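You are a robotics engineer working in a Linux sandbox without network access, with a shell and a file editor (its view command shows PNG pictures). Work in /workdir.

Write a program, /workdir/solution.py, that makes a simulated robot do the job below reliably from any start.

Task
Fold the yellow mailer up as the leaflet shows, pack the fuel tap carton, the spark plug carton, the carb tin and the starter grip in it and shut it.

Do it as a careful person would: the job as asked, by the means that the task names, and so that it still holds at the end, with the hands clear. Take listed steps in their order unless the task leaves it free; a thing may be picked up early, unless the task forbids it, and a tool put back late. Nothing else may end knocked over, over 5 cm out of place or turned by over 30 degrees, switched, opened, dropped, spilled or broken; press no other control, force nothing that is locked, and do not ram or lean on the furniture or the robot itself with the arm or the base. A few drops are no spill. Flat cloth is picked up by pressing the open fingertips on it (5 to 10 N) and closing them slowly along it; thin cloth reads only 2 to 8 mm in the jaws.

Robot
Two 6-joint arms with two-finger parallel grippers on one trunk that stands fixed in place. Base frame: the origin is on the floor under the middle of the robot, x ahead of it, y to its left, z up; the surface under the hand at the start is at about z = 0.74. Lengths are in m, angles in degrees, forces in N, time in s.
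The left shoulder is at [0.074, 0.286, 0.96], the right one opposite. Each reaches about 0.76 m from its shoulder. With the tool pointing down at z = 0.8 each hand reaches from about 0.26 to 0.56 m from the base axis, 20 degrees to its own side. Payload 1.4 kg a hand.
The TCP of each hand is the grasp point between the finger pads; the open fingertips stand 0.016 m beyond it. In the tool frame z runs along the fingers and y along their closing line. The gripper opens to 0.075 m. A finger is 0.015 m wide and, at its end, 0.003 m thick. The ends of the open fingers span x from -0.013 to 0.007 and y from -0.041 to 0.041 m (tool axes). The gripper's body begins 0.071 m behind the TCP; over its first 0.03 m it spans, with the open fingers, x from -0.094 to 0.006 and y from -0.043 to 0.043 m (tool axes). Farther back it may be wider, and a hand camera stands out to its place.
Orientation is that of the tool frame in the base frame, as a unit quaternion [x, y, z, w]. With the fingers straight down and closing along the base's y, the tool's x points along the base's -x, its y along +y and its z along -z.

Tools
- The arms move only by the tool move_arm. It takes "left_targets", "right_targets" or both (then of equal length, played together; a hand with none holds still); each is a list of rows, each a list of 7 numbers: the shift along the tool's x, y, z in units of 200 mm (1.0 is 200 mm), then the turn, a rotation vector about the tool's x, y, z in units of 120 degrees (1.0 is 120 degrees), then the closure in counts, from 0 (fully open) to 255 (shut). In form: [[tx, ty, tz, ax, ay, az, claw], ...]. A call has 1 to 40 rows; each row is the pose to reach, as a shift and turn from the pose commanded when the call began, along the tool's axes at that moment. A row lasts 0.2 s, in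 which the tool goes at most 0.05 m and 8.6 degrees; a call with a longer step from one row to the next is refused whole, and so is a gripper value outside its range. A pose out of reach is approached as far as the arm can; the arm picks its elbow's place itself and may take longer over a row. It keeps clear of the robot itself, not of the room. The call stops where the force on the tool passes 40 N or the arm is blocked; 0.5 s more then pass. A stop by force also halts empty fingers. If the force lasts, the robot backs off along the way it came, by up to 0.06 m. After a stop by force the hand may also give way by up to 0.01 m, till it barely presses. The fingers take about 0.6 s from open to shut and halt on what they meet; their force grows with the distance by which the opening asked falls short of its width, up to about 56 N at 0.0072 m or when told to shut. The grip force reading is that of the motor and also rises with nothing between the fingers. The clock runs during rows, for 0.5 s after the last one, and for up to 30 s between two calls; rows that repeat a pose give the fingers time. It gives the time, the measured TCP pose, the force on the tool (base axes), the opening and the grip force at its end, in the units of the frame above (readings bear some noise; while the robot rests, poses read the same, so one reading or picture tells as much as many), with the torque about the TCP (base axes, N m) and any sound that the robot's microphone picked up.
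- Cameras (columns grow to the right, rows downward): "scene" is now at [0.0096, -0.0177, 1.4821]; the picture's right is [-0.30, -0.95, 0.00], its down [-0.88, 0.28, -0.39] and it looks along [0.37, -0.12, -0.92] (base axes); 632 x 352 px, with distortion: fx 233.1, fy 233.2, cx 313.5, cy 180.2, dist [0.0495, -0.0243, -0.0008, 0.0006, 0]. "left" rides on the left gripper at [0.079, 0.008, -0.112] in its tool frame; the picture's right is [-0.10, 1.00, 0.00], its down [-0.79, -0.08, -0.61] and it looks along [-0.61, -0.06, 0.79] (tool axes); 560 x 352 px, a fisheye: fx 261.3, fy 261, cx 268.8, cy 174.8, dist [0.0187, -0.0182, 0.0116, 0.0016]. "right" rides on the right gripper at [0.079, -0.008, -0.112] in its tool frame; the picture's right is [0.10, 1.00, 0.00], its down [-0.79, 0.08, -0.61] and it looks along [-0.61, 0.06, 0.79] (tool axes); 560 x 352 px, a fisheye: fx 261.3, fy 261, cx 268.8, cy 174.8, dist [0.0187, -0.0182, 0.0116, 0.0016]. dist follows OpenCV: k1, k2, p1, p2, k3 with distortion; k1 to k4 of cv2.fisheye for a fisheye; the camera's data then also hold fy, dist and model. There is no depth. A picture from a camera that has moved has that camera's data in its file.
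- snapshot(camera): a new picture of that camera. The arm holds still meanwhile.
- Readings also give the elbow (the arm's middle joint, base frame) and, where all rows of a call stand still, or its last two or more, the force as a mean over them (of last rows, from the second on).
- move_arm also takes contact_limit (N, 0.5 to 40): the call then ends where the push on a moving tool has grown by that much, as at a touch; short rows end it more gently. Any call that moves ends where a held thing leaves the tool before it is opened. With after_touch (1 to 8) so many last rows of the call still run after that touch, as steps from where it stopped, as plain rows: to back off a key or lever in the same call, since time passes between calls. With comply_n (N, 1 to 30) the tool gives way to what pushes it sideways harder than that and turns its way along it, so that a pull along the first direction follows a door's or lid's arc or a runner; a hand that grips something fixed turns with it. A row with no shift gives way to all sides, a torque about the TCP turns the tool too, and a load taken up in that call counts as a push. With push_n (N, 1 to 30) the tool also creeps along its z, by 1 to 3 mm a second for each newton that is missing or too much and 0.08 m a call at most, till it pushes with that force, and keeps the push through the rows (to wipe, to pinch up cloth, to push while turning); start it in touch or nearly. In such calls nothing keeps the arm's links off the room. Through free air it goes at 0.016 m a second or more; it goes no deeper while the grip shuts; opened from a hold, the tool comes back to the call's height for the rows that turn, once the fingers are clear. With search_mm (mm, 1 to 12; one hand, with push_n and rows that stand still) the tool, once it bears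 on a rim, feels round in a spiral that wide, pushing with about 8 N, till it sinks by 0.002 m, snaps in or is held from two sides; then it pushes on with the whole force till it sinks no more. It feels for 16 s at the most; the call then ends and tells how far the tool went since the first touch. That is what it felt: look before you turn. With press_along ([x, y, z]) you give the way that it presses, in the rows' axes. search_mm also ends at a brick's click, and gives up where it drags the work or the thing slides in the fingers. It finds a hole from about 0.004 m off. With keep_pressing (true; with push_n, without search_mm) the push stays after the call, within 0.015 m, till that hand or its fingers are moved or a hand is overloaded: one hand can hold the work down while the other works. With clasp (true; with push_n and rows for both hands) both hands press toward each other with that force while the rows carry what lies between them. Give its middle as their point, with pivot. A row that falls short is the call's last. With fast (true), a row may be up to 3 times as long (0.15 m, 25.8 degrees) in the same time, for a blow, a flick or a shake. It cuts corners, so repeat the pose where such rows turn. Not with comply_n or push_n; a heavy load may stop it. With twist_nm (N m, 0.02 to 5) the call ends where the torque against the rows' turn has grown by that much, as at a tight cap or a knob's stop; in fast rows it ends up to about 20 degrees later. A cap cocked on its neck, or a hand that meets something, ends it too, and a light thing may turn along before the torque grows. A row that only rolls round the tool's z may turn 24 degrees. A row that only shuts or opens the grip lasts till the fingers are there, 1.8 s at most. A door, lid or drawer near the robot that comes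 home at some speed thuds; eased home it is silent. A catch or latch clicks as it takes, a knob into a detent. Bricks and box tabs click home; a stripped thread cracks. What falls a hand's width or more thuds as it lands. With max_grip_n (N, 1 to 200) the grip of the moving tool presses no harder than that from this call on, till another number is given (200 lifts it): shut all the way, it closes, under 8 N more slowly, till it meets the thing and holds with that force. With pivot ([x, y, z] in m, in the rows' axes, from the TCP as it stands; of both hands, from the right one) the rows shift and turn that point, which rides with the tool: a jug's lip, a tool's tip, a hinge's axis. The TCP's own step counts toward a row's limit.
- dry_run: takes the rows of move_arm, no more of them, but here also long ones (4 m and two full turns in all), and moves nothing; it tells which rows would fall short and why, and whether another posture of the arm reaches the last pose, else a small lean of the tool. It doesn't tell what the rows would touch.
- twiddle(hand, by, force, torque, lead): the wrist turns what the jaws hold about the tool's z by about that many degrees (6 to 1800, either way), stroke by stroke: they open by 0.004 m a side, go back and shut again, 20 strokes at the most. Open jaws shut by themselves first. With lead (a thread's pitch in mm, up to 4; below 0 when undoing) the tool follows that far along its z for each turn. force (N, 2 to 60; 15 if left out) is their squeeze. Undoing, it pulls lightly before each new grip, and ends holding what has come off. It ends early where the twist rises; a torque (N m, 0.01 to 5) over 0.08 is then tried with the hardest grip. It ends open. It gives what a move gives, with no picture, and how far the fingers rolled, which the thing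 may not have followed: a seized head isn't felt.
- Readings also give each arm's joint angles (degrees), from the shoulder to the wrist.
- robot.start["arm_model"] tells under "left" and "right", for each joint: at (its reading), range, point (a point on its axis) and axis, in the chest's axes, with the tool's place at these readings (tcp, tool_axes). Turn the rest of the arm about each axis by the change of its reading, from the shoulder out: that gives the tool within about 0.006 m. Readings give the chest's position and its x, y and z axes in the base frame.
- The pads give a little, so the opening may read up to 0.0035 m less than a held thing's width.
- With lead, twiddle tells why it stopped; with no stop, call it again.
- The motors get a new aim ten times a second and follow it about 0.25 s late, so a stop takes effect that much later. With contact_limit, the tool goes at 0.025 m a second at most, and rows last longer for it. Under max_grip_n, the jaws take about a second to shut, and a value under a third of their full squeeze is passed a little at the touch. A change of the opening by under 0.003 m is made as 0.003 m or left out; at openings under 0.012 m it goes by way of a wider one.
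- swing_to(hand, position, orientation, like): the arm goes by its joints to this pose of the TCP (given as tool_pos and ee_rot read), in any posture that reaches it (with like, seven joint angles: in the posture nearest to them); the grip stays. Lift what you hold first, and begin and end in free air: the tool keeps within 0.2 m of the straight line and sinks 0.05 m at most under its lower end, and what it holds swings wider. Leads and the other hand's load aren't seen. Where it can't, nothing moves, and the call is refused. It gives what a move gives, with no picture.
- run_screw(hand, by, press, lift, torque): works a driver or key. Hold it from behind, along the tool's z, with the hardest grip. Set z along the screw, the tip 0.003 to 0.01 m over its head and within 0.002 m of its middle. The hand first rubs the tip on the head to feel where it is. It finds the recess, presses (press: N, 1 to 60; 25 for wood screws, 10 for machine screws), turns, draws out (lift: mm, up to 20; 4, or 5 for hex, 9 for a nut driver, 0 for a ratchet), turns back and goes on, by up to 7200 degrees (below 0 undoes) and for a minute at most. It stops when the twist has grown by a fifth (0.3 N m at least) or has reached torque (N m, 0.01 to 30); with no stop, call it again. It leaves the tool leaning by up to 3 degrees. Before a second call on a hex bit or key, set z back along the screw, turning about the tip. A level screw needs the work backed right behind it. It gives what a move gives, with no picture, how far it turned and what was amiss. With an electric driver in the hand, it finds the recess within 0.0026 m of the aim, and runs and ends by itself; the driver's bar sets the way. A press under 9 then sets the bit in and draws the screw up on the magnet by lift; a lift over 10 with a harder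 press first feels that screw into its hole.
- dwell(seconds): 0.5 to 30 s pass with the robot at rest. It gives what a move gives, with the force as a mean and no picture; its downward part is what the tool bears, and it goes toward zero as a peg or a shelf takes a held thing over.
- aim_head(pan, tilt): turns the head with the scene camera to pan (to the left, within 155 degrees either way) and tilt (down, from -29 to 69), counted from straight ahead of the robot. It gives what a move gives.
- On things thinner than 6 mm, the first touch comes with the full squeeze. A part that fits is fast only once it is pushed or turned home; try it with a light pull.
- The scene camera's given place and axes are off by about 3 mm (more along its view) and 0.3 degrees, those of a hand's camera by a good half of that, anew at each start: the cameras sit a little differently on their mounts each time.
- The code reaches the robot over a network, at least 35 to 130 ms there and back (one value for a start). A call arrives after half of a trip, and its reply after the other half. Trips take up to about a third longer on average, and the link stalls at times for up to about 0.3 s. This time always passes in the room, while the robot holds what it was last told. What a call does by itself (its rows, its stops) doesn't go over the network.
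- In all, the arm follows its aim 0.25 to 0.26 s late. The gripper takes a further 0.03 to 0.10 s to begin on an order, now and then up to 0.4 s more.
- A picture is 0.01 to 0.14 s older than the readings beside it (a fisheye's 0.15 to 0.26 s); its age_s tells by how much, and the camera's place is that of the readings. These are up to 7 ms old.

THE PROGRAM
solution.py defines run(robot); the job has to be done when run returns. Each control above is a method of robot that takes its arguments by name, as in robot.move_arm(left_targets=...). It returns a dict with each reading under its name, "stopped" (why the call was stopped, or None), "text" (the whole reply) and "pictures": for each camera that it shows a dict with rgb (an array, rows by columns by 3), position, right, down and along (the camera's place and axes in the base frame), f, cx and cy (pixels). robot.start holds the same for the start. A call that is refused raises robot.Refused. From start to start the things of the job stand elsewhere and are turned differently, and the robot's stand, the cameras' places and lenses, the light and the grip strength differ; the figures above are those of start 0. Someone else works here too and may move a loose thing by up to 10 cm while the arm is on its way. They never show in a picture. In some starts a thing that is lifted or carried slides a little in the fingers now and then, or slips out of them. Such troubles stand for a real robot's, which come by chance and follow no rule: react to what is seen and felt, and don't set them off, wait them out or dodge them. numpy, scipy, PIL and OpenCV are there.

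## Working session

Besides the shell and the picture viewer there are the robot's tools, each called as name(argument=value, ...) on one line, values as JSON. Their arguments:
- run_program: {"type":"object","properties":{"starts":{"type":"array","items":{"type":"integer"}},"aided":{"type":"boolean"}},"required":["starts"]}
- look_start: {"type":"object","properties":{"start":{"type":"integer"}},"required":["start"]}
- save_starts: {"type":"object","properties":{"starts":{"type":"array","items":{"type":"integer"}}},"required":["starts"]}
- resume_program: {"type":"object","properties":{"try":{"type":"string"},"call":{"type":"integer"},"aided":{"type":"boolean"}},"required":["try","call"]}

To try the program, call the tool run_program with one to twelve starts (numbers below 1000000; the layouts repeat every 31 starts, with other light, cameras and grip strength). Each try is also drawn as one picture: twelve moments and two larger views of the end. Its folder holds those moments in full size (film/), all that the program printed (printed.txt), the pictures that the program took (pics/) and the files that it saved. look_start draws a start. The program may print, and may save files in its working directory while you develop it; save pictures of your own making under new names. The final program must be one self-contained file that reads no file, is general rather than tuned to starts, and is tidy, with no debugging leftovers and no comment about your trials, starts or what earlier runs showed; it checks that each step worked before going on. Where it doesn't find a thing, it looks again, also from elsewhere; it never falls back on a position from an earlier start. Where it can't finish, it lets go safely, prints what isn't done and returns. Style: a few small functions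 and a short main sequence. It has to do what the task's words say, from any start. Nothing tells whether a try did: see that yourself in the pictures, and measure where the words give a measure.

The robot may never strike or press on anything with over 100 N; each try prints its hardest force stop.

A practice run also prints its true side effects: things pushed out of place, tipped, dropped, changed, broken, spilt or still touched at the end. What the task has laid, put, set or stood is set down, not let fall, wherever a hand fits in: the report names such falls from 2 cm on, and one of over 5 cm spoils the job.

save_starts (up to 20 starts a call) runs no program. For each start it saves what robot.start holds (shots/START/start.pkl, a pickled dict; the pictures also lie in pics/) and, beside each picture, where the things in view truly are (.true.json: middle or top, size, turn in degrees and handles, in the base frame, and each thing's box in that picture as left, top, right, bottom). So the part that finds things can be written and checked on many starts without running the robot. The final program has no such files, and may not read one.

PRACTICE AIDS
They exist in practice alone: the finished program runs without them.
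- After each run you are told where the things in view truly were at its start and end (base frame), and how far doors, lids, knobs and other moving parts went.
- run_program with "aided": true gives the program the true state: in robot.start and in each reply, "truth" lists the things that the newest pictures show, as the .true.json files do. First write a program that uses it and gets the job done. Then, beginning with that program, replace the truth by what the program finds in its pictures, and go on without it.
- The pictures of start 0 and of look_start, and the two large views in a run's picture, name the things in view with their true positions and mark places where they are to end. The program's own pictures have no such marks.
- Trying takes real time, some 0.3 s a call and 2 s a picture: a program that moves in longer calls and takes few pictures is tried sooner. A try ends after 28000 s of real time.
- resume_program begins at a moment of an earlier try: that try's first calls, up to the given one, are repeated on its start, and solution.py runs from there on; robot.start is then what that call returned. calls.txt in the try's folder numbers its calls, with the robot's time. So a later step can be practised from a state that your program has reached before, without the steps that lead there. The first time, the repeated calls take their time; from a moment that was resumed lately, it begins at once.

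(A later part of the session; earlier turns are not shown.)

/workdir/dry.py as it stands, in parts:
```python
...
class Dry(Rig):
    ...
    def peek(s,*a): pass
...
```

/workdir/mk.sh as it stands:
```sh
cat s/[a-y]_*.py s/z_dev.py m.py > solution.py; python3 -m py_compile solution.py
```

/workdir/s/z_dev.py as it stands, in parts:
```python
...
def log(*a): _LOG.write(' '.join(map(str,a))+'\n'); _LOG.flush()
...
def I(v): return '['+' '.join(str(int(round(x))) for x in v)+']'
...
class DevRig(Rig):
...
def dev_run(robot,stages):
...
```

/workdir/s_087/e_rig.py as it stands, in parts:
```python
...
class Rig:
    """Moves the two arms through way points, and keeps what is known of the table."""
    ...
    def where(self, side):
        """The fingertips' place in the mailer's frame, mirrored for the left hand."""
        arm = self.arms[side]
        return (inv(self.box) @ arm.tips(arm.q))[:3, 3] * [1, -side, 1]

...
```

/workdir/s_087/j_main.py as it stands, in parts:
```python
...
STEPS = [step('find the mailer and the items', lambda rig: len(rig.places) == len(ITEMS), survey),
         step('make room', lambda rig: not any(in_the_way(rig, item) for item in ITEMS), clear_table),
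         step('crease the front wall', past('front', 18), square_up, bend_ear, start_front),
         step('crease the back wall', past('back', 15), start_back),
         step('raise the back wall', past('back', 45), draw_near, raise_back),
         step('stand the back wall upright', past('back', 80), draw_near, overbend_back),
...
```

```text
start 2028: the program ran to its end; ended at 1234 s after 587 calls; force stops 0; side effects: none; picture: runs/089_start2028/film.png
truly, at the start (base frame, m): yellow mailer middle [0.281, 0.028, 0.741], turned -96.0 degrees; fuel tap carton middle [0.289, -0.314, 0.751], turned -173.0 degrees; yellow mailer inside top [0.284, 0.028, 0.743], turned -96.0 degrees; spark plug carton middle [0.277, 0.352, 0.751], turned 123.0 degrees; carb tin middle [0.453, -0.195, 0.749], turned 143.0 degrees; starter grip middle [0.424, 0.349, 0.749], turned -23.0 degrees; yellow mailer right back ear middle [0.362, -0.116, 0.741], turned to 0.0 degrees (shut 90.0, open 0.0); yellow mailer right outer wall middle [0.265, -0.111, 0.741], turned to 0.0 degrees (shut 90.0, open 0.0); yellow mailer right wall top middle [0.261, -0.145, 0.741], turned to 0.0 degrees (shut 90.0, open 0.0); yellow mailer right inner wall middle [0.258, -0.18, 0.741], turned to 0.0 degrees (shut 90.0, open 0.0); yellow mailer back wall middle [0.378, 0.018, 0.741], turned to -0.0 degrees (shut 90.0, open 0.0); yellow mailer right lid wing middle [0.462, -0.113, 0.741], turned to 0.0 degrees (shut 90.0, open 0.0); yellow mailer right front ear middle [0.17, -0.095, 0.741], turned to -0.0 degrees (shut 90.0, open 0.0); yellow mailer left inner wall middle [0.303, 0.236, 0.741], turned to 0.0 degrees (shut 90.0, open 0.0); yellow mailer left wall top middle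 [0.3, 0.202, 0.741], turned to 0.0 degrees (shut 90.0, open 0.0); yellow mailer left outer wall middle [0.296, 0.168, 0.741], turned to 0.0 degrees (shut 90.0, open 0.0)
truly, at the end (base frame, m): yellow mailer right wall top middle [0.399, -0.056, 0.805], turned to 83.5 degrees (shut 90.0, open 0.0); yellow mailer left wall top middle [0.4, 0.155, 0.805], turned to 83.4 degrees (shut 90.0, open 0.0); yellow mailer right outer wall middle [0.399, -0.059, 0.773], turned to 89.6 degrees (shut 90.0, open 0.0); yellow mailer right lid wing middle [0.399, -0.044, 0.779], turned to 97.5 degrees (shut 90.0, open 0.0); yellow mailer left outer wall middle [0.4, 0.158, 0.773], turned to 89.6 degrees (shut 90.0, open 0.0); yellow mailer right inner wall middle [0.399, -0.052, 0.774], turned to 95.8 degrees (shut 90.0, open 0.0); yellow mailer left lid wing middle [0.4, 0.144, 0.779], turned to 97.3 degrees (shut 90.0, open 0.0); yellow mailer left inner wall middle [0.4, 0.151, 0.774], turned to 96.0 degrees (shut 90.0, open 0.0); yellow mailer lid middle [0.4, 0.05, 0.802], turned to 91.0 degrees (shut 90.0, open 0.0); yellow mailer back wall middle [0.466, 0.049, 0.773], turned to 91.0 degrees (shut 90.0, open 0.0); yellow mailer front wall middle [0.333, 0.05, 0.773], turned to 89.3 degrees (shut 90.0, open 0.0); mailer leaflet middle [0.668, -0.186, 0.873], turned -108.0 degrees
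truly, parts that move: yellow mailer right back ear turns from 90 (shut) to 0 (open) degrees: 0 at the start, -27.8 to 154.5 on the way, 89.6 at the end; yellow mailer right outer wall turns from 90 (shut) to 0 (open) degrees: 0 at the start, -0.1 to 90.8 on the way, 89.6 at the end; yellow mailer right wall top turns from 90 (shut) to 0 (open) degrees: 0 at the start, -0.7 to 99 on the way, 83.5 at the end; yellow mailer right inner wall turns from 90 (shut) to 0 (open) degrees: 0 at the start, 0 to 110.3 on the way, 95.8 at the end; yellow mailer back wall turns from 90 (shut) to 0 (open) degrees: -0 at the start, -3.5 to 147.7 on the way, 91 at the end; yellow mailer right lid wing turns from 90 (shut) to 0 (open) degrees: 0 at the start, 0 to 169.5 on the way, 97.5 at the end; yellow mailer right front ear turns from 90 (shut) to 0 (open) degrees: -0 at the start, -0 to 172 on the way, 89.6 at the end; yellow mailer left inner wall turns from 90 (shut) to 0 (open) degrees: 0 at the start, 0 to 108.5 on the way, 96 at the end
The mailer is folded, packed and shut.

start 2040: the program ran to its end; ended at 1230 s after 586 calls; force stops 0; side effects: none; picture: runs/089_start2040/film.png
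truly, at the start (base frame, m): yellow mailer middle [0.376, 0.031, 0.741], turned -78.0 degrees; fuel tap carton middle [0.23, -0.135, 0.751], turned -94.0 degrees; yellow mailer inside top [0.38, 0.032, 0.743], turned -78.0 degrees; spark plug carton middle [0.241, 0.339, 0.751], turned 129.0 degrees; carb tin middle [0.359, -0.288, 0.749], turned -43.0 degrees; starter grip middle [0.462, 0.272, 0.749], turned -67.0 degrees; yellow mailer left inner wall middle [0.331, 0.235, 0.741], turned to 0.0 degrees (shut 90.0, open 0.0); yellow mailer left wall top middle [0.338, 0.202, 0.741], turned to 0.0 degrees (shut 90.0, open 0.0); yellow mailer left outer wall middle [0.346, 0.168, 0.741], turned to 0.0 degrees (shut 90.0, open 0.0); yellow mailer left back ear middle [0.441, 0.184, 0.741], turned to 0.0 degrees (shut 90.0, open 0.0); yellow mailer right front ear middle [0.31, -0.121, 0.741], turned to -0.0 degrees (shut 90.0, open 0.0); yellow mailer front wall middle [0.28, 0.01, 0.741], turned to 0.0 degrees (shut 90.0, open 0.0); yellow mailer right outer wall middle [0.406, -0.106, 0.741], turned to 0.0 degrees (shut 90.0, open 0.0); yellow mailer left front ear middle [0.252, 0.142, 0.741], turned to -0.0 degrees (shut 90.0, open 0.0); yellow mailer left lid wing middle [0.541, 0.191, 0.741], turned to 0.0 degrees (shut 90.0, open 0.0); yellow mailer right wall top middle [0.413, -0.14, 0.741], turned to 0.0 degrees (shut 90.0, open 0.0)
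truly, at the end (base frame, m): yellow mailer left wall top middle [0.399, 0.123, 0.805], turned to 81.3 degrees (shut 90.0, open 0.0); yellow mailer right wall top middle [0.406, -0.087, 0.805], turned to 82.3 degrees (shut 90.0, open 0.0); yellow mailer left outer wall middle [0.399, 0.126, 0.773], turned to 89.6 degrees (shut 90.0, open 0.0); yellow mailer left lid wing middle [0.399, 0.113, 0.779], turned to 95.0 degrees (shut 90.0, open 0.0); yellow mailer left inner wall middle [0.399, 0.119, 0.774], turned to 98.0 degrees (shut 90.0, open 0.0); yellow mailer right outer wall middle [0.406, -0.091, 0.773], turned to 89.6 degrees (shut 90.0, open 0.0); yellow mailer right lid wing middle [0.405, -0.077, 0.779], turned to 94.5 degrees (shut 90.0, open 0.0); yellow mailer right inner wall middle [0.406, -0.084, 0.774], turned to 97.0 degrees (shut 90.0, open 0.0); yellow mailer lid middle [0.403, 0.018, 0.802], turned to 91.0 degrees (shut 90.0, open 0.0); yellow mailer back wall middle [0.468, 0.02, 0.773], turned to 91.1 degrees (shut 90.0, open 0.0); yellow mailer front wall middle [0.336, 0.016, 0.773], turned to 89.3 degrees (shut 90.0, open 0.0); mailer leaflet middle [0.644, -0.356, 0.873], turned -102.0 degrees
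truly, parts that move: yellow mailer left inner wall turns from 90 (shut) to 0 (open) degrees: 0 at the start, 0 to 111.3 on the way, 98 at the end; yellow mailer left wall top turns from 90 (shut) to 0 (open) degrees: 0 at the start, -0.2 to 99.2 on the way, 81.3 at the end; yellow mailer left outer wall turns from 90 (shut) to 0 (open) degrees: 0 at the start, -7.8 to 90.4 on the way, 89.6 at the end; yellow mailer left back ear turns from 90 (shut) to 0 (open) degrees: 0 at the start, -27 to 152.1 on the way, 89.6 at the end; yellow mailer right front ear turns from 90 (shut) to 0 (open) degrees: -0 at the start, -0 to 172 on the way, 89.6 at the end; yellow mailer front wall turns from 90 (shut) to 0 (open) degrees: 0 at the start, 0 to 92 on the way, 89.3 at the end; yellow mailer right outer wall turns from 90 (shut) to 0 (open) degrees: 0 at the start, 0 to 90.8 on the way, 89.6 at the end; yellow mailer left front ear turns from 90 (shut) to 0 (open) degrees: -0 at the start, -0 to 170.6 on the way, 89.6 at the end
The mailer is folded, packed and shut.

start 2045: the program ran to its end; ended at 1230 s after 589 calls; force stops 0; side effects: none; picture: runs/089_start2045/film.png
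truly, at the start (base frame, m): yellow mailer middle [0.287, 0.043, 0.741], turned -88.0 degrees; fuel tap carton middle [0.488, -0.164, 0.751], turned 13.0 degrees; yellow mailer inside top [0.291, 0.043, 0.743], turned -88.0 degrees; spark plug carton middle [0.279, 0.38, 0.751], turned -49.0 degrees; carb tin middle [0.425, -0.287, 0.749], turned -100.0 degrees; starter grip middle [0.52, 0.256, 0.749], turned 153.0 degrees; yellow mailer left wall top middle [0.28, 0.218, 0.741], turned to 0.0 degrees (shut 90.0, open 0.0); yellow mailer left inner wall middle [0.279, 0.252, 0.741], turned to 0.0 degrees (shut 90.0, open 0.0); yellow mailer left outer wall middle [0.281, 0.183, 0.741], turned to 0.0 degrees (shut 90.0, open 0.0); yellow mailer left back ear middle [0.378, 0.182, 0.741], turned to 0.0 degrees (shut 90.0, open 0.0); yellow mailer left front ear middle [0.185, 0.174, 0.741], turned to -0.0 degrees (shut 90.0, open 0.0); yellow mailer left lid wing middle [0.478, 0.172, 0.741], turned to 0.0 degrees (shut 90.0, open 0.0); yellow mailer back wall middle [0.385, 0.047, 0.741], turned to -0.0 degrees (shut 90.0, open 0.0); yellow mailer front wall middle [0.189, 0.039, 0.741], turned to 0.0 degrees (shut 90.0, open 0.0); yellow mailer lid middle [0.481, 0.051, 0.741], turned to -0.0 degrees (shut 90.0, open 0.0); yellow mailer tuck flap middle [0.574, 0.055, 0.741], turned to -0.0 degrees (shut 90.0, open 0.0)
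truly, at the end (base frame, m): yellow mailer left wall top middle [0.397, 0.101, 0.805], turned to 82.1 degrees (shut 90.0, open 0.0); yellow mailer right wall top middle [0.404, -0.109, 0.805], turned to 83.8 degrees (shut 90.0, open 0.0); yellow mailer left outer wall middle [0.397, 0.104, 0.773], turned to 89.6 degrees (shut 90.0, open 0.0); yellow mailer left lid wing middle [0.397, 0.091, 0.779], turned to 94.9 degrees (shut 90.0, open 0.0); yellow mailer left inner wall middle [0.397, 0.097, 0.774], turned to 97.2 degrees (shut 90.0, open 0.0); yellow mailer right outer wall middle [0.405, -0.113, 0.773], turned to 89.6 degrees (shut 90.0, open 0.0); yellow mailer right lid wing middle [0.404, -0.099, 0.779], turned to 95.3 degrees (shut 90.0, open 0.0); yellow mailer right inner wall middle [0.404, -0.106, 0.774], turned to 95.5 degrees (shut 90.0, open 0.0); yellow mailer lid middle [0.401, -0.004, 0.802], turned to 90.9 degrees (shut 90.0, open 0.0); yellow mailer back wall middle [0.467, -0.002, 0.773], turned to 91.1 degrees (shut 90.0, open 0.0); yellow mailer front wall middle [0.334, -0.007, 0.773], turned to 89.2 degrees (shut 90.0, open 0.0); mailer leaflet middle [0.688, -0.32, 0.873], turned -87.0 degrees
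truly, parts that move: yellow mailer left wall top turns from 90 (shut) to 0 (open) degrees: 0 at the start, -0.2 to 99.1 on the way, 82.1 at the end; yellow mailer left inner wall turns from 90 (shut) to 0 (open) degrees: 0 at the start, 0 to 109 on the way, 97.2 at the end; yellow mailer left outer wall turns from 90 (shut) to 0 (open) degrees: 0 at the start, -7.4 to 90.5 on the way, 89.6 at the end; yellow mailer left back ear turns from 90 (shut) to 0 (open) degrees: 0 at the start, -21.6 to 156.9 on the way, 89.6 at the end; yellow mailer left front ear turns from 90 (shut) to 0 (open) degrees: -0 at the start, -0 to 170.1 on the way, 89.6 at the end; yellow mailer left lid wing turns from 90 (shut) to 0 (open) degrees: 0 at the start, -8.3 to 168.6 on the way, 94.9 at the end; yellow mailer back wall turns from 90 (shut) to 0 (open) degrees: -0 at the start, -3.8 to 145 on the way, 91.1 at the end; yellow mailer front wall turns from 90 (shut) to 0 (open) degrees: 0 at the start, 0 to 92.1 on the way, 89.2 at the end
The mailer is folded, packed and shut.

start 2022: the program ran to its end; ended at 1273 s after 625 calls; force stops 0; side effects: none; picture: runs/089_start2022/film.png
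truly, at the start (base frame, m): yellow mailer middle [0.259, -0.087, 0.741], turned -89.0 degrees; fuel tap carton middle [0.256, -0.384, 0.751], turned -179.0 degrees; yellow mailer inside top [0.263, -0.086, 0.743], turned -89.0 degrees; spark plug carton middle [0.405, 0.243, 0.751], turned 92.0 degrees; carb tin middle [0.391, -0.38, 0.749], turned 128.0 degrees; starter grip middle [0.223, 0.223, 0.749], turned -69.0 degrees; yellow mailer right back ear middle [0.358, -0.22, 0.741], turned to 0.0 degrees (shut 90.0, open 0.0); yellow mailer right lid wing middle [0.457, -0.205, 0.741], turned to 0.0 degrees (shut 90.0, open 0.0); yellow mailer left outer wall middle [0.258, 0.053, 0.741], turned to 0.0 degrees (shut 90.0, open 0.0); yellow mailer right wall top middle [0.262, -0.261, 0.741], turned to 0.0 degrees (shut 90.0, open 0.0); yellow mailer left wall top middle [0.257, 0.088, 0.741], turned to 0.0 degrees (shut 90.0, open 0.0); yellow mailer right outer wall middle [0.261, -0.227, 0.741], turned to 0.0 degrees (shut 90.0, open 0.0); yellow mailer right inner wall middle [0.262, -0.296, 0.741], turned to 0.0 degrees (shut 90.0, open 0.0); yellow mailer left inner wall middle [0.257, 0.123, 0.741], turned to 0.0 degrees (shut 90.0, open 0.0); yellow mailer left back ear middle [0.355, 0.049, 0.741], turned to 0.0 degrees (shut 90.0, open 0.0); yellow mailer left front ear middle [0.161, 0.047, 0.741], turned to -0.0 degrees (shut 90.0, open 0.0)
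truly, at the end (base frame, m): yellow mailer left wall top middle [0.406, 0.147, 0.805], turned to 82.4 degrees (shut 90.0, open 0.0); yellow mailer right wall top middle [0.425, -0.062, 0.805], turned to 84.2 degrees (shut 90.0, open 0.0); yellow mailer left outer wall middle [0.406, 0.151, 0.773], turned to 89.6 degrees (shut 90.0, open 0.0); yellow mailer left lid wing middle [0.407, 0.136, 0.779], turned to 97.3 degrees (shut 90.0, open 0.0); yellow mailer right lid wing middle [0.424, -0.054, 0.779], turned to 89.1 degrees (shut 90.0, open 0.0); yellow mailer left inner wall middle [0.406, 0.144, 0.774], turned to 96.9 degrees (shut 90.0, open 0.0); yellow mailer right outer wall middle [0.425, -0.065, 0.773], turned to 89.6 degrees (shut 90.0, open 0.0); yellow mailer right inner wall middle [0.425, -0.058, 0.774], turned to 95.2 degrees (shut 90.0, open 0.0); yellow mailer lid middle [0.416, 0.043, 0.802], turned to 91.0 degrees (shut 90.0, open 0.0); yellow mailer back wall middle [0.481, 0.049, 0.773], turned to 91.0 degrees (shut 90.0, open 0.0); yellow mailer front wall middle [0.349, 0.037, 0.773], turned to 89.3 degrees (shut 90.0, open 0.0); mailer leaflet middle [0.657, -0.399, 0.873], turned -90.0 degrees
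truly, parts that move: yellow mailer right back ear turns from 90 (shut) to 0 (open) degrees: 0 at the start, -28.4 to 149.8 on the way, 89.6 at the end; yellow mailer right lid wing turns from 90 (shut) to 0 (open) degrees: 0 at the start, 0 to 154 on the way, 89.1 at the end; yellow mailer left outer wall turns from 90 (shut) to 0 (open) degrees: 0 at the start, -6.2 to 90.5 on the way, 89.6 at the end; yellow mailer right wall top turns from 90 (shut) to 0 (open) degrees: 0 at the start, -0.8 to 99.2 on the way, 84.2 at the end; yellow mailer left wall top turns from 90 (shut) to 0 (open) degrees: 0 at the start, -0.2 to 99.2 on the way, 82.4 at the end; yellow mailer right outer wall turns from 90 (shut) to 0 (open) degrees: 0 at the start, 0 to 90.7 on the way, 89.6 at the end; yellow mailer right inner wall turns from 90 (shut) to 0 (open) degrees: 0 at the start, 0 to 106.7 on the way, 95.2 at the end; yellow mailer left inner wall turns from 90 (shut) to 0 (open) degrees: 0 at the start, 0 to 109 on the way, 96.9 at the end
The mailer is folded, packed and shut.

start 2023: the program ran to its end; ended at 420 s after 224 calls; force stops 0; side effects: none; picture: runs/089_start2023/film.png
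truly, at the start (base frame, m): yellow mailer middle [0.305, -0.052, 0.741], turned -54.0 degrees; fuel tap carton middle [0.263, -0.38, 0.751], turned 35.0 degrees; yellow mailer inside top [0.308, -0.049, 0.743], turned -54.0 degrees; spark plug carton middle [0.424, 0.266, 0.751], turned -131.0 degrees; carb tin middle [0.464, -0.354, 0.749], turned -40.0 degrees; starter grip middle [0.234, 0.219, 0.749], turned 151.0 degrees; yellow mailer left outer wall middle [0.223, 0.062, 0.741], turned to 0.0 degrees (shut 90.0, open 0.0); yellow mailer left back ear middle [0.304, 0.114, 0.741], turned to 0.0 degrees (shut 90.0, open 0.0); yellow mailer left wall top middle [0.202, 0.09, 0.741], turned to 0.0 degrees (shut 90.0, open 0.0); yellow mailer left inner wall middle [0.182, 0.118, 0.741], turned to 0.0 degrees (shut 90.0, open 0.0); yellow mailer back wall middle [0.385, 0.006, 0.741], turned to -0.0 degrees (shut 90.0, open 0.0); yellow mailer left front ear middle [0.148, 0.001, 0.741], turned to -0.0 degrees (shut 90.0, open 0.0); yellow mailer right front ear middle [0.306, -0.218, 0.741], turned to -0.0 degrees (shut 90.0, open 0.0); yellow mailer front wall middle [0.226, -0.109, 0.741], turned to 0.0 degrees (shut 90.0, open 0.0); yellow mailer left lid wing middle [0.393, 0.161, 0.741], turned to 0.0 degrees (shut 90.0, open 0.0); yellow mailer right outer wall middle [0.387, -0.165, 0.741], turned to 0.0 degrees (shut 90.0, open 0.0)
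truly, at the end (base frame, m): yellow mailer middle [0.342, 0.002, 0.742], turned -84.0 degrees; fuel tap carton middle [0.333, -0.456, 0.751], turned 0.0 degrees; yellow mailer inside top [0.346, 0.003, 0.743], turned -84.0 degrees; spark plug carton middle [0.33, 0.454, 0.751], turned 180.0 degrees; carb tin middle [0.446, -0.458, 0.749], turned -40.0 degrees; starter grip middle [0.45, 0.452, 0.749], turned 130.0 degrees; yellow mailer right inner wall middle [0.363, -0.206, 0.742], turned to 0.1 degrees (shut 90.0, open 0.0); yellow mailer left inner wall middle [0.32, 0.21, 0.742], turned to 0.1 degrees (shut 90.0, open 0.0); yellow mailer right wall top middle [0.36, -0.171, 0.742], turned to -0.1 degrees (shut 90.0, open 0.0); yellow mailer left wall top middle [0.324, 0.176, 0.742], turned to -0.2 degrees (shut 90.0, open 0.0); yellow mailer right outer wall middle [0.356, -0.137, 0.742], turned to 0.0 degrees (shut 90.0, open 0.0); yellow mailer left outer wall middle [0.327, 0.142, 0.742], turned to 0.0 degrees (shut 90.0, open 0.0); yellow mailer left back ear middle [0.424, 0.145, 0.75], turned to 16.0 degrees (shut 90.0, open 0.0); yellow mailer right front ear middle [0.26, -0.142, 0.747], turned to 0.0 degrees (shut 90.0, open 0.0); yellow mailer left front ear middle [0.232, 0.127, 0.747], turned to 0.1 degrees (shut 90.0, open 0.0); yellow mailer right back ear middle [0.452, -0.122, 0.742], turned to 0.0 degrees (shut 90.0, open 0.0)
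truly, parts that move: yellow mailer left outer wall turns from 90 (shut) to 0 (open) degrees: 0 at the start, 0 to 1.2 on the way, 0 at the end; yellow mailer left back ear turns from 90 (shut) to 0 (open) degrees: 0 at the start, 0 to 54.1 on the way, 16 at the end; yellow mailer left wall top turns from 90 (shut) to 0 (open) degrees: 0 at the start, -0.2 to 0 on the way, -0.2 at the end; yellow mailer left inner wall turns from 90 (shut) to 0 (open) degrees: 0 at the start, 0 to 0.1 on the way, 0.1 at the end; yellow mailer back wall turns from 90 (shut) to 0 (open) degrees: -0 at the start, -1.5 to -0 on the way, -0.1 at the end; yellow mailer left front ear turns from 90 (shut) to 0 (open) degrees: -0 at the start, -0 to 0.1 on the way, 0.1 at the end; yellow mailer right front ear turns from 90 (shut) to 0 (open) degrees: -0 at the start, -0 to -0 on the way, 0 at the end; yellow mailer front wall turns from 90 (shut) to 0 (open) degrees: 0 at the start, 0 to 19.8 on the way, 10.2 at the end
the ear has not curled up
Not done: crease the front wall, crease the back wall, raise the back wall, stand the back wall upright, fold in the left back ear, fold in the left front ear, fold in the right back ear, fold in the right front ear, raise the right wall, roll the right wall in, raise the left wall, roll the left wall in, pack the fuel tap carton, pack the carb tin, pack the starter grip, pack the spark plug carton, fold the tuck flap, crease the wings, fold in the left wing, fold in the right wing, shut the lid

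start 2039: the program ran to its end; ended at 423 s after 217 calls; force stops 0; side effects: none; picture: runs/089_start2039/film.png
truly, at the start (base frame, m): yellow mailer middle [0.288, -0.054, 0.741], turned -78.0 degrees; fuel tap carton middle [0.296, -0.425, 0.751], turned -106.0 degrees; yellow mailer inside top [0.292, -0.053, 0.743], turned -78.0 degrees; spark plug carton middle [0.269, 0.253, 0.751], turned -153.0 degrees; carb tin middle [0.379, -0.378, 0.749], turned -65.0 degrees; starter grip middle [0.528, 0.183, 0.749], turned -21.0 degrees; yellow mailer right outer wall middle [0.316, -0.191, 0.741], turned to 0.0 degrees (shut 90.0, open 0.0); yellow mailer right wall top middle [0.323, -0.225, 0.741], turned to 0.0 degrees (shut 90.0, open 0.0); yellow mailer left outer wall middle [0.259, 0.083, 0.741], turned to 0.0 degrees (shut 90.0, open 0.0); yellow mailer right inner wall middle [0.33, -0.259, 0.741], turned to 0.0 degrees (shut 90.0, open 0.0); yellow mailer left wall top middle [0.252, 0.117, 0.741], turned to 0.0 degrees (shut 90.0, open 0.0); yellow mailer right back ear middle [0.41, -0.166, 0.741], turned to 0.0 degrees (shut 90.0, open 0.0); yellow mailer left back ear middle [0.355, 0.098, 0.741], turned to 0.0 degrees (shut 90.0, open 0.0); yellow mailer left front ear middle [0.166, 0.058, 0.741], turned to -0.0 degrees (shut 90.0, open 0.0); yellow mailer left inner wall middle [0.245, 0.151, 0.741], turned to 0.0 degrees (shut 90.0, open 0.0); yellow mailer right front ear middle [0.22, -0.206, 0.741], turned to -0.0 degrees (shut 90.0, open 0.0)
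truly, at the end (base frame, m): yellow mailer middle [0.348, 0.001, 0.742], turned -85.0 degrees; fuel tap carton middle [0.296, -0.425, 0.751], turned -106.0 degrees; yellow mailer inside top [0.352, 0.001, 0.743], turned -85.0 degrees; spark plug carton middle [0.332, 0.453, 0.751], turned -180.0 degrees; carb tin middle [0.448, -0.459, 0.749], turned -65.0 degrees; starter grip middle [0.447, 0.453, 0.749], turned 0.0 degrees; yellow mailer right inner wall middle [0.366, -0.207, 0.742], turned to 0.1 degrees (shut 90.0, open 0.0); yellow mailer left inner wall middle [0.331, 0.21, 0.742], turned to 0.1 degrees (shut 90.0, open 0.0); yellow mailer right wall top middle [0.363, -0.173, 0.742], turned to -0.1 degrees (shut 90.0, open 0.0); yellow mailer left wall top middle [0.334, 0.175, 0.742], turned to -0.2 degrees (shut 90.0, open 0.0); yellow mailer right outer wall middle [0.36, -0.138, 0.742], turned to 0.0 degrees (shut 90.0, open 0.0); yellow mailer left outer wall middle [0.337, 0.141, 0.742], turned to 0.0 degrees (shut 90.0, open 0.0); yellow mailer right front ear middle [0.264, -0.141, 0.747], turned to 0.1 degrees (shut 90.0, open 0.0); yellow mailer left back ear middle [0.434, 0.142, 0.75], turned to 15.7 degrees (shut 90.0, open 0.0); yellow mailer left front ear middle [0.241, 0.128, 0.747], turned to 0.1 degrees (shut 90.0, open 0.0); yellow mailer right back ear middle [0.456, -0.125, 0.742], turned to 0.0 degrees (shut 90.0, open 0.0)
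truly, parts that move: yellow mailer right outer wall turns from 90 (shut) to 0 (open) degrees: 0 at the start, 0 to 0.4 on the way, 0 at the end; yellow mailer right wall top turns from 90 (shut) to 0 (open) degrees: 0 at the start, -0.1 to 0 on the way, -0.1 at the end; yellow mailer left outer wall turns from 90 (shut) to 0 (open) degrees: 0 at the start, 0 to 1.3 on the way, 0 at the end; yellow mailer right inner wall turns from 90 (shut) to 0 (open) degrees: 0 at the start, 0 to 0.1 on the way, 0.1 at the end; yellow mailer left wall top turns from 90 (shut) to 0 (open) degrees: 0 at the start, -0.2 to 0 on the way, -0.2 at the end; yellow mailer right back ear turns from 90 (shut) to 0 (open) degrees: 0 at the start, 0 to 0 on the way, 0 at the end; yellow mailer left back ear turns from 90 (shut) to 0 (open) degrees: 0 at the start, 0 to 78.7 on the way, 15.7 at the end; yellow mailer left front ear turns from 90 (shut) to 0 (open) degrees: -0 at the start, -0 to 0.1 on the way, 0.1 at the end
Not done: crease the front wall, crease the back wall, raise the back wall, stand the back wall upright, fold in the left back ear, fold in the left front ear, fold in the right back ear, fold in the right front ear, raise the right wall, roll the right wall in, raise the left wall, roll the left wall in, pack the fuel tap carton, pack the carb tin, pack the starter grip, pack the spark plug carton, fold the tuck flap, crease the wings, fold in the left wing, fold in the right wing, shut the lid

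start 2019: the program ran to its end; ended at 1048 s after 534 calls; force stops 0; side effects: none; picture: runs/089_start2019/film.png
truly, at the start (base frame, m): yellow mailer middle [0.318, -0.091, 0.741], turned -76.0 degrees; fuel tap carton middle [0.435, -0.378, 0.751], turned 57.0 degrees; yellow mailer inside top [0.321, -0.09, 0.743], turned -76.0 degrees; spark plug carton middle [0.305, 0.307, 0.751], turned 161.0 degrees; carb tin middle [0.197, -0.365, 0.749], turned 14.0 degrees; starter grip middle [0.457, 0.168, 0.749], turned 105.0 degrees; yellow mailer left outer wall middle [0.285, 0.045, 0.741], turned to 0.0 degrees (shut 90.0, open 0.0); yellow mailer right wall top middle [0.359, -0.261, 0.741], turned to 0.0 degrees (shut 90.0, open 0.0); yellow mailer left wall top middle [0.276, 0.079, 0.741], turned to 0.0 degrees (shut 90.0, open 0.0); yellow mailer right inner wall middle [0.367, -0.294, 0.741], turned to 0.0 degrees (shut 90.0, open 0.0); yellow mailer right outer wall middle [0.351, -0.227, 0.741], turned to 0.0 degrees (shut 90.0, open 0.0); yellow mailer right front ear middle [0.255, -0.245, 0.741], turned to -0.0 degrees (shut 90.0, open 0.0); yellow mailer left front ear middle [0.192, 0.018, 0.741], turned to -0.0 degrees (shut 90.0, open 0.0); yellow mailer left inner wall middle [0.268, 0.113, 0.741], turned to 0.0 degrees (shut 90.0, open 0.0); yellow mailer left back ear middle [0.38, 0.063, 0.741], turned to 0.0 degrees (shut 90.0, open 0.0); yellow mailer right back ear middle [0.443, -0.199, 0.741], turned to 0.0 degrees (shut 90.0, open 0.0)
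truly, at the end (base frame, m): yellow mailer middle [0.381, 0.047, 0.741], turned -90.0 degrees; fuel tap carton middle [0.398, 0.007, 0.754], turned 92.0 degrees; yellow mailer inside top [0.385, 0.046, 0.743], turned -90.0 degrees; spark plug carton middle [0.358, 0.201, 0.751], turned 89.0 degrees; carb tin middle [0.339, 0.0, 0.767], turned -94.0 degrees; starter grip middle [0.401, 0.086, 0.752], turned 89.0 degrees; yellow mailer right lid wing middle [0.459, -0.075, 0.87], turned to -1.2 degrees (shut 90.0, open 0.0); yellow mailer left lid wing middle [0.459, 0.167, 0.87], turned to 4.2 degrees (shut 90.0, open 0.0); yellow mailer left wall top middle [0.382, 0.152, 0.805], turned to 81.3 degrees (shut 90.0, open 0.0); yellow mailer right wall top middle [0.381, -0.059, 0.805], turned to 83.1 degrees (shut 90.0, open 0.0); yellow mailer left outer wall middle [0.382, 0.155, 0.773], turned to 89.6 degrees (shut 90.0, open 0.0); yellow mailer right outer wall middle [0.381, -0.062, 0.773], turned to 89.6 degrees (shut 90.0, open 0.0); yellow mailer right front ear middle [0.344, -0.058, 0.772], turned to 89.6 degrees (shut 90.0, open 0.0); yellow mailer left inner wall middle [0.382, 0.148, 0.774], turned to 98.0 degrees (shut 90.0, open 0.0); yellow mailer right inner wall middle [0.381, -0.055, 0.774], turned to 96.2 degrees (shut 90.0, open 0.0); yellow mailer lid middle [0.459, 0.046, 0.869], turned to -7.9 degrees (shut 90.0, open 0.0)
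truly, parts that move: yellow mailer left outer wall turns from 90 (shut) to 0 (open) degrees: 0 at the start, -6.5 to 90.5 on the way, 89.6 at the end; yellow mailer right wall top turns from 90 (shut) to 0 (open) degrees: 0 at the start, -0.7 to 99.1 on the way, 83.1 at the end; yellow mailer left wall top turns from 90 (shut) to 0 (open) degrees: 0 at the start, -0.2 to 99.4 on the way, 81.3 at the end; yellow mailer right inner wall turns from 90 (shut) to 0 (open) degrees: 0 at the start, 0 to 110.7 on the way, 96.2 at the end; yellow mailer right outer wall turns from 90 (shut) to 0 (open) degrees: 0 at the start, 0 to 90.8 on the way, 89.6 at the end; yellow mailer right front ear turns from 90 (shut) to 0 (open) degrees: -0 at the start, -0 to 171.9 on the way, 89.6 at the end; yellow mailer left front ear turns from 90 (shut) to 0 (open) degrees: -0 at the start, -0 to 169.6 on the way, 89.6 at the end; yellow mailer left inner wall turns from 90 (shut) to 0 (open) degrees: 0 at the start, 0 to 107.5 on the way, 98 at the end
the left hand cannot reach [ 575. -154.  840.]
Not done: pack the spark plug carton, fold the tuck flap, crease the wings, fold in the left wing, fold in the right wing, shut the lid

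start 2041: the program ran to its end; ended at 1240 s after 581 calls; force stops 0; side effects: none; picture: runs/089_start2041/film.png
truly, at the start (base frame, m): yellow mailer middle [0.282, -0.009, 0.741], turned -121.0 degrees; fuel tap carton middle [0.287, -0.351, 0.751], turned 138.0 degrees; yellow mailer inside top [0.285, -0.011, 0.743], turned -121.0 degrees; spark plug carton middle [0.34, 0.292, 0.751], turned -135.0 degrees; carb tin middle [0.423, -0.327, 0.749], turned 149.0 degrees; starter grip middle [0.558, 0.16, 0.749], turned -40.0 degrees; yellow mailer left outer wall middle [0.354, 0.111, 0.741], turned to 0.0 degrees (shut 90.0, open 0.0); yellow mailer left front ear middle [0.268, 0.157, 0.741], turned to -0.0 degrees (shut 90.0, open 0.0); yellow mailer right lid wing middle [0.387, -0.213, 0.741], turned to 0.0 degrees (shut 90.0, open 0.0); yellow mailer left wall top middle [0.372, 0.141, 0.741], turned to 0.0 degrees (shut 90.0, open 0.0); yellow mailer right back ear middle [0.295, -0.174, 0.741], turned to 0.0 degrees (shut 90.0, open 0.0); yellow mailer left inner wall middle [0.389, 0.171, 0.741], turned to 0.0 degrees (shut 90.0, open 0.0); yellow mailer lid middle [0.448, -0.109, 0.741], turned to -0.0 degrees (shut 90.0, open 0.0); yellow mailer back wall middle [0.366, -0.059, 0.741], turned to -0.0 degrees (shut 90.0, open 0.0); yellow mailer front wall middle [0.198, 0.042, 0.741], turned to 0.0 degrees (shut 90.0, open 0.0); yellow mailer left back ear middle [0.434, 0.057, 0.741], turned to 0.0 degrees (shut 90.0, open 0.0)
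truly, at the end (base frame, m): yellow mailer left wall top middle [0.413, 0.103, 0.805], turned to 81.1 degrees (shut 90.0, open 0.0); yellow mailer right wall top middle [0.417, -0.107, 0.805], turned to 83.3 degrees (shut 90.0, open 0.0); yellow mailer left outer wall middle [0.413, 0.106, 0.773], turned to 89.6 degrees (shut 90.0, open 0.0); yellow mailer left lid wing middle [0.413, 0.092, 0.779], turned to 97.9 degrees (shut 90.0, open 0.0); yellow mailer left inner wall middle [0.413, 0.099, 0.775], turned to 98.1 degrees (shut 90.0, open 0.0); yellow mailer right lid wing middle [0.417, -0.097, 0.779], turned to 95.7 degrees (shut 90.0, open 0.0); yellow mailer right outer wall middle [0.417, -0.111, 0.773], turned to 89.6 degrees (shut 90.0, open 0.0); yellow mailer right inner wall middle [0.417, -0.103, 0.774], turned to 96.0 degrees (shut 90.0, open 0.0); yellow mailer lid middle [0.415, -0.002, 0.802], turned to 91.0 degrees (shut 90.0, open 0.0); yellow mailer back wall middle [0.481, -0.001, 0.773], turned to 91.1 degrees (shut 90.0, open 0.0); yellow mailer front wall middle [0.348, -0.003, 0.773], turned to 89.3 degrees (shut 90.0, open 0.0); mailer leaflet middle [0.688, -0.457, 0.873], turned -83.0 degrees
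truly, parts that move: yellow mailer left outer wall turns from 90 (shut) to 0 (open) degrees: 0 at the start, -6.4 to 90.6 on the way, 89.6 at the end; yellow mailer left front ear turns from 90 (shut) to 0 (open) degrees: -0 at the start, -0 to 170.6 on the way, 89.6 at the end; yellow mailer right lid wing turns from 90 (shut) to 0 (open) degrees: 0 at the start, 0 to 165.5 on the way, 95.7 at the end; yellow mailer left wall top turns from 90 (shut) to 0 (open) degrees: 0 at the start, -0.2 to 99.1 on the way, 81.1 at the end; yellow mailer right back ear turns from 90 (shut) to 0 (open) degrees: 0 at the start, -27.8 to 153.5 on the way, 89.6 at the end; yellow mailer left inner wall turns from 90 (shut) to 0 (open) degrees: 0 at the start, 0 to 114 on the way, 98.1 at the end; yellow mailer lid turns from 90 (shut) to 0 (open) degrees: -0 at the start, -23.3 to 91 on the way, 91 at the end; yellow mailer back wall turns from 90 (shut) to 0 (open) degrees: -0 at the start, -4.7 to 147.9 on the way, 91.1 at the end
The mailer is folded, packed and shut.
```

```bash
cd /workdir; python3 leaftrack.py 089 | cut -c1-120; sed -n '95,175p' runs/089_start2039/calls.txt | grep -v -E "snapshot|dry_run" | cut -c1-150 | head -50
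```

```text
089_start2015 (np.int64(378), np.int32(57)) c-005:(0.0, 0.0) last 592
089_start2019 (np.int64(391), np.int32(33)) c-005:(0.0, 0.0) last 564
089_start2022 (np.int64(379), np.int32(35)) c-005:(0.0, 0.0) last 638
089_start2023 (np.int64(366), np.int32(58)) c-005:(0.0, 0.0) last 248
089_start2028 (np.int64(311), np.int32(37)) c-005:(0.0, 0.0) c132-144:(0.7, -1.3) last 623
089_start2031 (np.int64(407), np.int32(62)) c-005:(0.0, 0.0) last 548
089_start2032 (np.int64(395), np.int32(34)) c-005:(0.0, 0.0) last 647
089_start2039 (np.int64(388), np.int32(54)) c-005:(0.0, 0.0) last 243
089_start2040 (np.int64(358), np.int32(52)) c-005:(0.0, 0.0) last 623
089_start2041 (np.int64(400), np.int32(26)) c-004:(0.0, 0.0) last 595
089_start2045 (np.int64(347), np.int32(43)) c-004:(0.0, 0.0) last 625
95 100.4 s move_arm
96 101.5 s move_arm
97 103.1 s move_arm
98 104.1 s move_arm
99 106.3 s move_arm
100 107.3 s dwell
102 110.3 s move_arm
103 111.3 s dwell
107 114.5 s move_arm
108 119.0 s move_arm
109 123.6 s move_arm
110 127.6 s move_arm
111 130.4 s move_arm
112 131.4 s dwell
116 134.6 s move_arm
117 139.0 s move_arm
118 141.0 s move_arm
119 145.0 s move_arm
120 147.6 s move_arm
121 148.7 s dwell
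126 153.5 s move_arm
127 159.5 s move_arm
128 162.2 s move_arm
129 163.5 s move_arm
130 171.5 s move_arm
131 174.1 s dwell
132 176.5 s move_arm
133 179.3 s move_arm
134 183.7 s move_arm
135 184.7 s dwell
140 187.9 s move_arm
141 194.3 s move_arm
142 196.8 s move_arm
143 198.2 s move_arm
144 202.6 s move_arm
145 208.8 s move_arm
146 221.4 s dwell
147 227.8 s move_arm
148 231.2 s move_arm
149 233.4 s move_arm
150 236.2 s move_arm
151 237.2 s dwell
156 242.2 s move_arm
157 248.2 s move_arm
158 250.8 s move_arm
159 252.1 s move_arm
160 260.1 s move_arm
161 262.7 s dwell
162 265.1 s move_arm
163 267.9 s move_arm
```

View /workdir/runs/089_start2039/film.png

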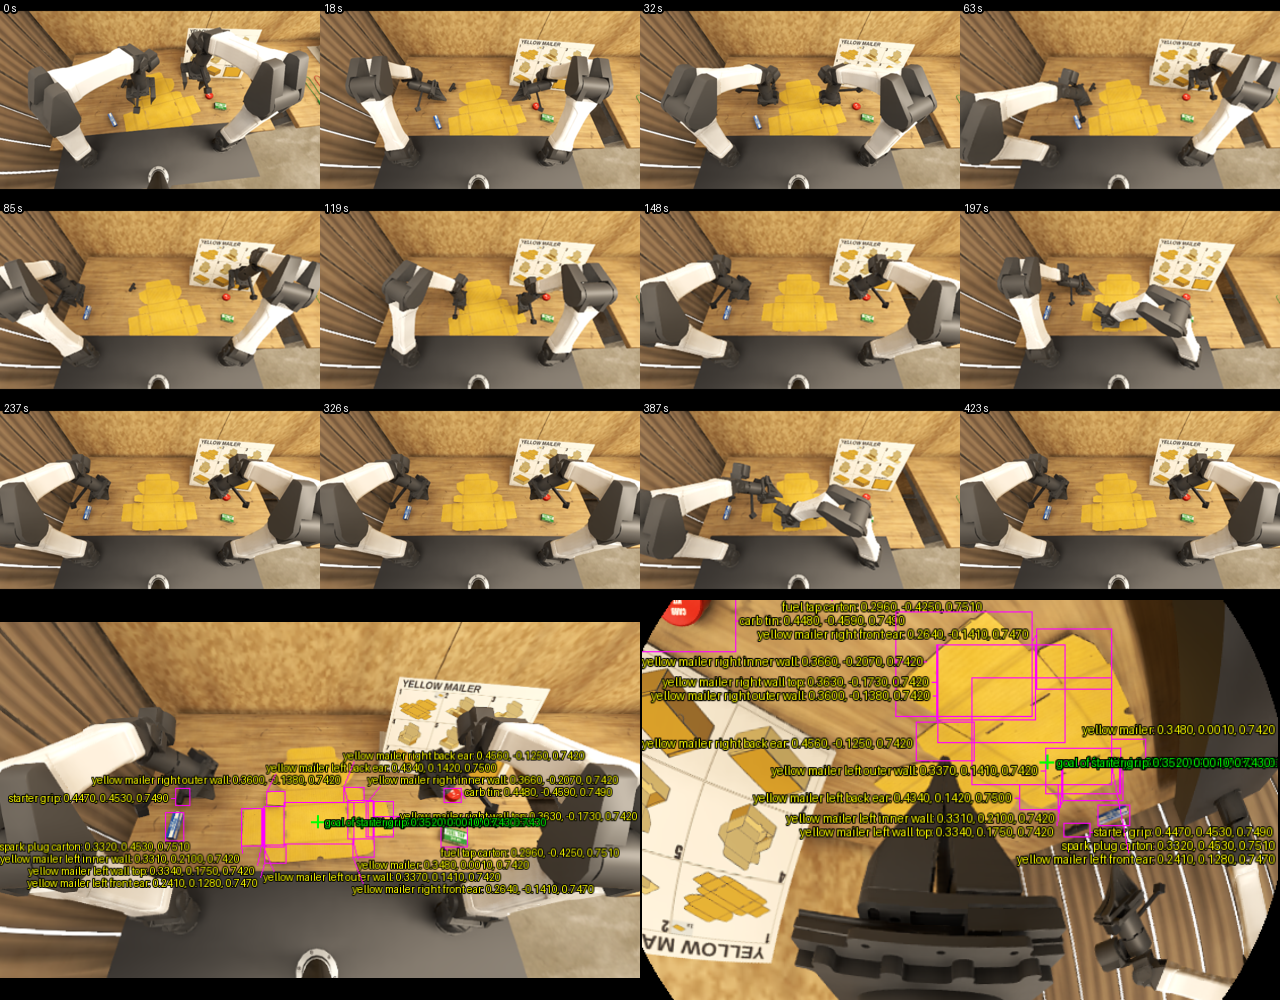

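```bash
cd /workdir && cat > m.py <<'E'
_wait=Rig.wait
def wait(s,seconds=0.5):
    _wait(s,seconds)
    if seconds>=2: s.peek('scene','left','right'); log('   L',I(s.where(LEFT)),'R',I(s.where(RIGHT)))
DevRig.wait=wait
def run(robot): dev_run(robot,STEPS[:3])
E
sh mk.sh; cat lv.sh; sh lv.sh 088_start86 2 | cut -c1-150
```

```text
# lv.sh RUN STEP [maxchars]: all log lines of that step
sed -n "/^== $(($2-1)) /,/^== $2 /p" $(ls -d /workdir/runs/$1 /workdir/runs/$1* 2>/dev/null|sort|head -1)/log.txt | sed 's/; the commanded pose is now the measured one//; s/(the readings are from after the stop)//; s/array//; s/^  \. //; s/ e \[/e[/' | grep -v '^==' | tr -s ' ' | tr '\n' '|' | cut -c1-${3:-3000}; echo
110 L [362 -95 3]e[0 -1 -1] w 0|110 R [333 -250 3]e[-1 -1 -1] w 0|111 L [443 -132 3]e[-7 -4 -1] w 0|111 R [345 -200 3]e[-3 -3 0] w 0|112 L [443 -132 6
```

run_program(starts=[2039,2023], aided=true)

```text
start 2039: the program ran to its end; ended at 381 s after 228 calls; force stops 0; side effects: none; picture: runs/090_start2039/film.png
truly, at the start (base frame, m): yellow mailer middle [0.288, -0.054, 0.741], turned -78.0 degrees; fuel tap carton middle [0.296, -0.425, 0.751], turned -106.0 degrees; yellow mailer inside top [0.292, -0.053, 0.743], turned -78.0 degrees; spark plug carton middle [0.269, 0.253, 0.751], turned -153.0 degrees; carb tin middle [0.379, -0.378, 0.749], turned -65.0 degrees; starter grip middle [0.528, 0.183, 0.749], turned -21.0 degrees; yellow mailer right outer wall middle [0.316, -0.191, 0.741], turned to 0.0 degrees (shut 90.0, open 0.0); yellow mailer right wall top middle [0.323, -0.225, 0.741], turned to 0.0 degrees (shut 90.0, open 0.0); yellow mailer left outer wall middle [0.259, 0.083, 0.741], turned to 0.0 degrees (shut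 90.0, open 0.0); yellow mailer right inner wall middle [0.33, -0.259, 0.741], turned to 0.0 degrees (shut 90.0, open 0.0); yellow mailer left wall top middle [0.252, 0.117, 0.741], turned to 0.0 degrees (shut 90.0, open 0.0); yellow mailer right back ear middle [0.41, -0.166, 0.741], turned to 0.0 degrees (shut 90.0, open 0.0); yellow mailer left back ear middle [0.355, 0.098, 0.741], turned to 0.0 degrees (shut 90.0, open 0.0); yellow mailer left front ear middle [0.166, 0.058, 0.741], turned to -0.0 degrees (shut 90.0, open 0.0); yellow mailer left inner wall middle [0.245, 0.151, 0.741], turned to 0.0 degrees (shut 90.0, open 0.0); yellow mailer right front ear middle [0.22, -0.206, 0.741], turned to -0.0 degrees (shut 90.0, open 0.0)
truly, at the end (base frame, m): yellow mailer middle [0.346, 0.0, 0.742], turned -87.0 degrees; fuel tap carton middle [0.296, -0.425, 0.751], turned -106.0 degrees; yellow mailer inside top [0.35, 0.0, 0.743], turned -87.0 degrees; spark plug carton middle [0.331, 0.453, 0.751], turned 179.0 degrees; carb tin middle [0.448, -0.459, 0.749], turned -65.0 degrees; starter grip middle [0.449, 0.452, 0.749], turned 0.0 degrees; yellow mailer left inner wall middle [0.334, 0.208, 0.742], turned to 0.1 degrees (shut 90.0, open 0.0); yellow mailer right inner wall middle [0.358, -0.209, 0.742], turned to 0.1 degrees (shut 90.0, open 0.0); yellow mailer left wall top middle [0.336, 0.174, 0.742], turned to -0.1 degrees (shut 90.0, open 0.0); yellow mailer right wall top middle [0.356, -0.175, 0.742], turned to -0.1 degrees (shut 90.0, open 0.0); yellow mailer left outer wall middle [0.338, 0.139, 0.742], turned to 0.0 degrees (shut 90.0, open 0.0); yellow mailer right outer wall middle [0.354, -0.14, 0.742], turned to 0.0 degrees (shut 90.0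, open 0.0); yellow mailer left back ear middle [0.435, 0.139, 0.75], turned to 16.7 degrees (shut 90.0, open 0.0); yellow mailer right front ear middle [0.258, -0.141, 0.747], turned to 0.1 degrees (shut 90.0, open 0.0); yellow mailer left front ear middle [0.242, 0.129, 0.747], turned to 0.1 degrees (shut 90.0, open 0.0); yellow mailer right back ear middle [0.451, -0.129, 0.742], turned to 0.0 degrees (shut 90.0, open 0.0)
truly, parts that move: yellow mailer right outer wall turns from 90 (shut) to 0 (open) degrees: 0 at the start, 0 to 1.2 on the way, 0 at the end; yellow mailer right wall top turns from 90 (shut) to 0 (open) degrees: 0 at the start, -0.1 to 0 on the way, -0.1 at the end; yellow mailer left outer wall turns from 90 (shut) to 0 (open) degrees: 0 at the start, 0 to 1.3 on the way, 0 at the end; yellow mailer right inner wall turns from 90 (shut) to 0 (open) degrees: 0 at the start, 0 to 0.2 on the way, 0.1 at the end; yellow mailer left wall top turns from 90 (shut) to 0 (open) degrees: 0 at the start, -0.2 to 0 on the way, -0.1 at the end; yellow mailer right back ear turns from 90 (shut) to 0 (open) degrees: 0 at the start, 0 to 0 on the way, 0 at the end; yellow mailer left back ear turns from 90 (shut) to 0 (open) degrees: 0 at the start, 0 to 57.1 on the way, 16.7 at the end; yellow mailer left front ear turns from 90 (shut) to 0 (open) degrees: -0 at the start, -0 to 0.1 on the way, 0.1 at the end

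start 2023: the program ran to its end; ended at 279 s after 181 calls; force stops 0; side effects: none; picture: runs/090_start2023/film.png
truly, at the start (base frame, m): yellow mailer middle [0.305, -0.052, 0.741], turned -54.0 degrees; fuel tap carton middle [0.263, -0.38, 0.751], turned 35.0 degrees; yellow mailer inside top [0.308, -0.049, 0.743], turned -54.0 degrees; spark plug carton middle [0.424, 0.266, 0.751], turned -131.0 degrees; carb tin middle [0.464, -0.354, 0.749], turned -40.0 degrees; starter grip middle [0.234, 0.219, 0.749], turned 151.0 degrees; yellow mailer left outer wall middle [0.223, 0.062, 0.741], turned to 0.0 degrees (shut 90.0, open 0.0); yellow mailer left back ear middle [0.304, 0.114, 0.741], turned to 0.0 degrees (shut 90.0, open 0.0); yellow mailer left wall top middle [0.202, 0.09, 0.741], turned to 0.0 degrees (shut 90.0, open 0.0); yellow mailer left inner wall middle [0.182, 0.118, 0.741], turned to 0.0 degrees (shut 90.0, open 0.0); yellow mailer back wall middle [0.385, 0.006, 0.741], turned to -0.0 degrees (shut 90.0, open 0.0); yellow mailer left front ear middle [0.148, 0.001, 0.741], turned to -0.0 degrees (shut 90.0, open 0.0); yellow mailer right front ear middle [0.306, -0.218, 0.741], turned to -0.0 degrees (shut 90.0, open 0.0); yellow mailer front wall middle [0.226, -0.109, 0.741], turned to 0.0 degrees (shut 90.0, open 0.0); yellow mailer left lid wing middle [0.393, 0.161, 0.741], turned to 0.0 degrees (shut 90.0, open 0.0); yellow mailer right outer wall middle [0.387, -0.165, 0.741], turned to 0.0 degrees (shut 90.0, open 0.0)
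truly, at the end (base frame, m): yellow mailer middle [0.338, -0.007, 0.742], turned -89.0 degrees; fuel tap carton middle [0.335, -0.458, 0.751], turned 0.0 degrees; yellow mailer inside top [0.342, -0.007, 0.743], turned -89.0 degrees; spark plug carton middle [0.33, 0.454, 0.751], turned -179.0 degrees; carb tin middle [0.447, -0.459, 0.749], turned -40.0 degrees; starter grip middle [0.45, 0.452, 0.749], turned 130.0 degrees; yellow mailer right inner wall middle [0.343, -0.216, 0.743], turned to 0.1 degrees (shut 90.0, open 0.0); yellow mailer left inner wall middle [0.333, 0.202, 0.743], turned to 0.2 degrees (shut 90.0, open 0.0); yellow mailer right wall top middle [0.342, -0.182, 0.743], turned to -0.1 degrees (shut 90.0, open 0.0); yellow mailer left wall top middle [0.333, 0.168, 0.743], turned to -0.2 degrees (shut 90.0, open 0.0); yellow mailer right outer wall middle [0.341, -0.147, 0.742], turned to 0.8 degrees (shut 90.0, open 0.0); yellow mailer left outer wall middle [0.334, 0.133, 0.742], turned to 0.8 degrees (shut 90.0, open 0.0); yellow mailer left back ear middle [0.431, 0.124, 0.761], turned to 38.3 degrees (shut 90.0, open 0.0); yellow mailer right front ear middle [0.248, -0.144, 0.755], turned to 0.0 degrees (shut 90.0, open 0.0); yellow mailer left front ear middle [0.241, 0.125, 0.755], turned to 0.0 degrees (shut 90.0, open 0.0); yellow mailer right back ear middle [0.438, -0.14, 0.742], turned to 0.0 degrees (shut 90.0, open 0.0)
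truly, parts that move: yellow mailer left outer wall turns from 90 (shut) to 0 (open) degrees: 0 at the start, 0 to 1.2 on the way, 0.8 at the end; yellow mailer left back ear turns from 90 (shut) to 0 (open) degrees: 0 at the start, 0 to 62.6 on the way, 38.3 at the end; yellow mailer left wall top turns from 90 (shut) to 0 (open) degrees: 0 at the start, -0.2 to 0 on the way, -0.2 at the end; yellow mailer left inner wall turns from 90 (shut) to 0 (open) degrees: 0 at the start, 0 to 0.2 on the way, 0.2 at the end; yellow mailer back wall turns from 90 (shut) to 0 (open) degrees: -0 at the start, -1.2 to -0 on the way, -0.2 at the end; yellow mailer left front ear turns from 90 (shut) to 0 (open) degrees: -0 at the start, -0 to -0 on the way, 0 at the end; yellow mailer right front ear turns from 90 (shut) to 0 (open) degrees: -0 at the start, -0 to -0 on the way, 0 at the end; yellow mailer front wall turns from 90 (shut) to 0 (open) degrees: 0 at the start, 0 to 65.4 on the way, 27.7 at the end
```

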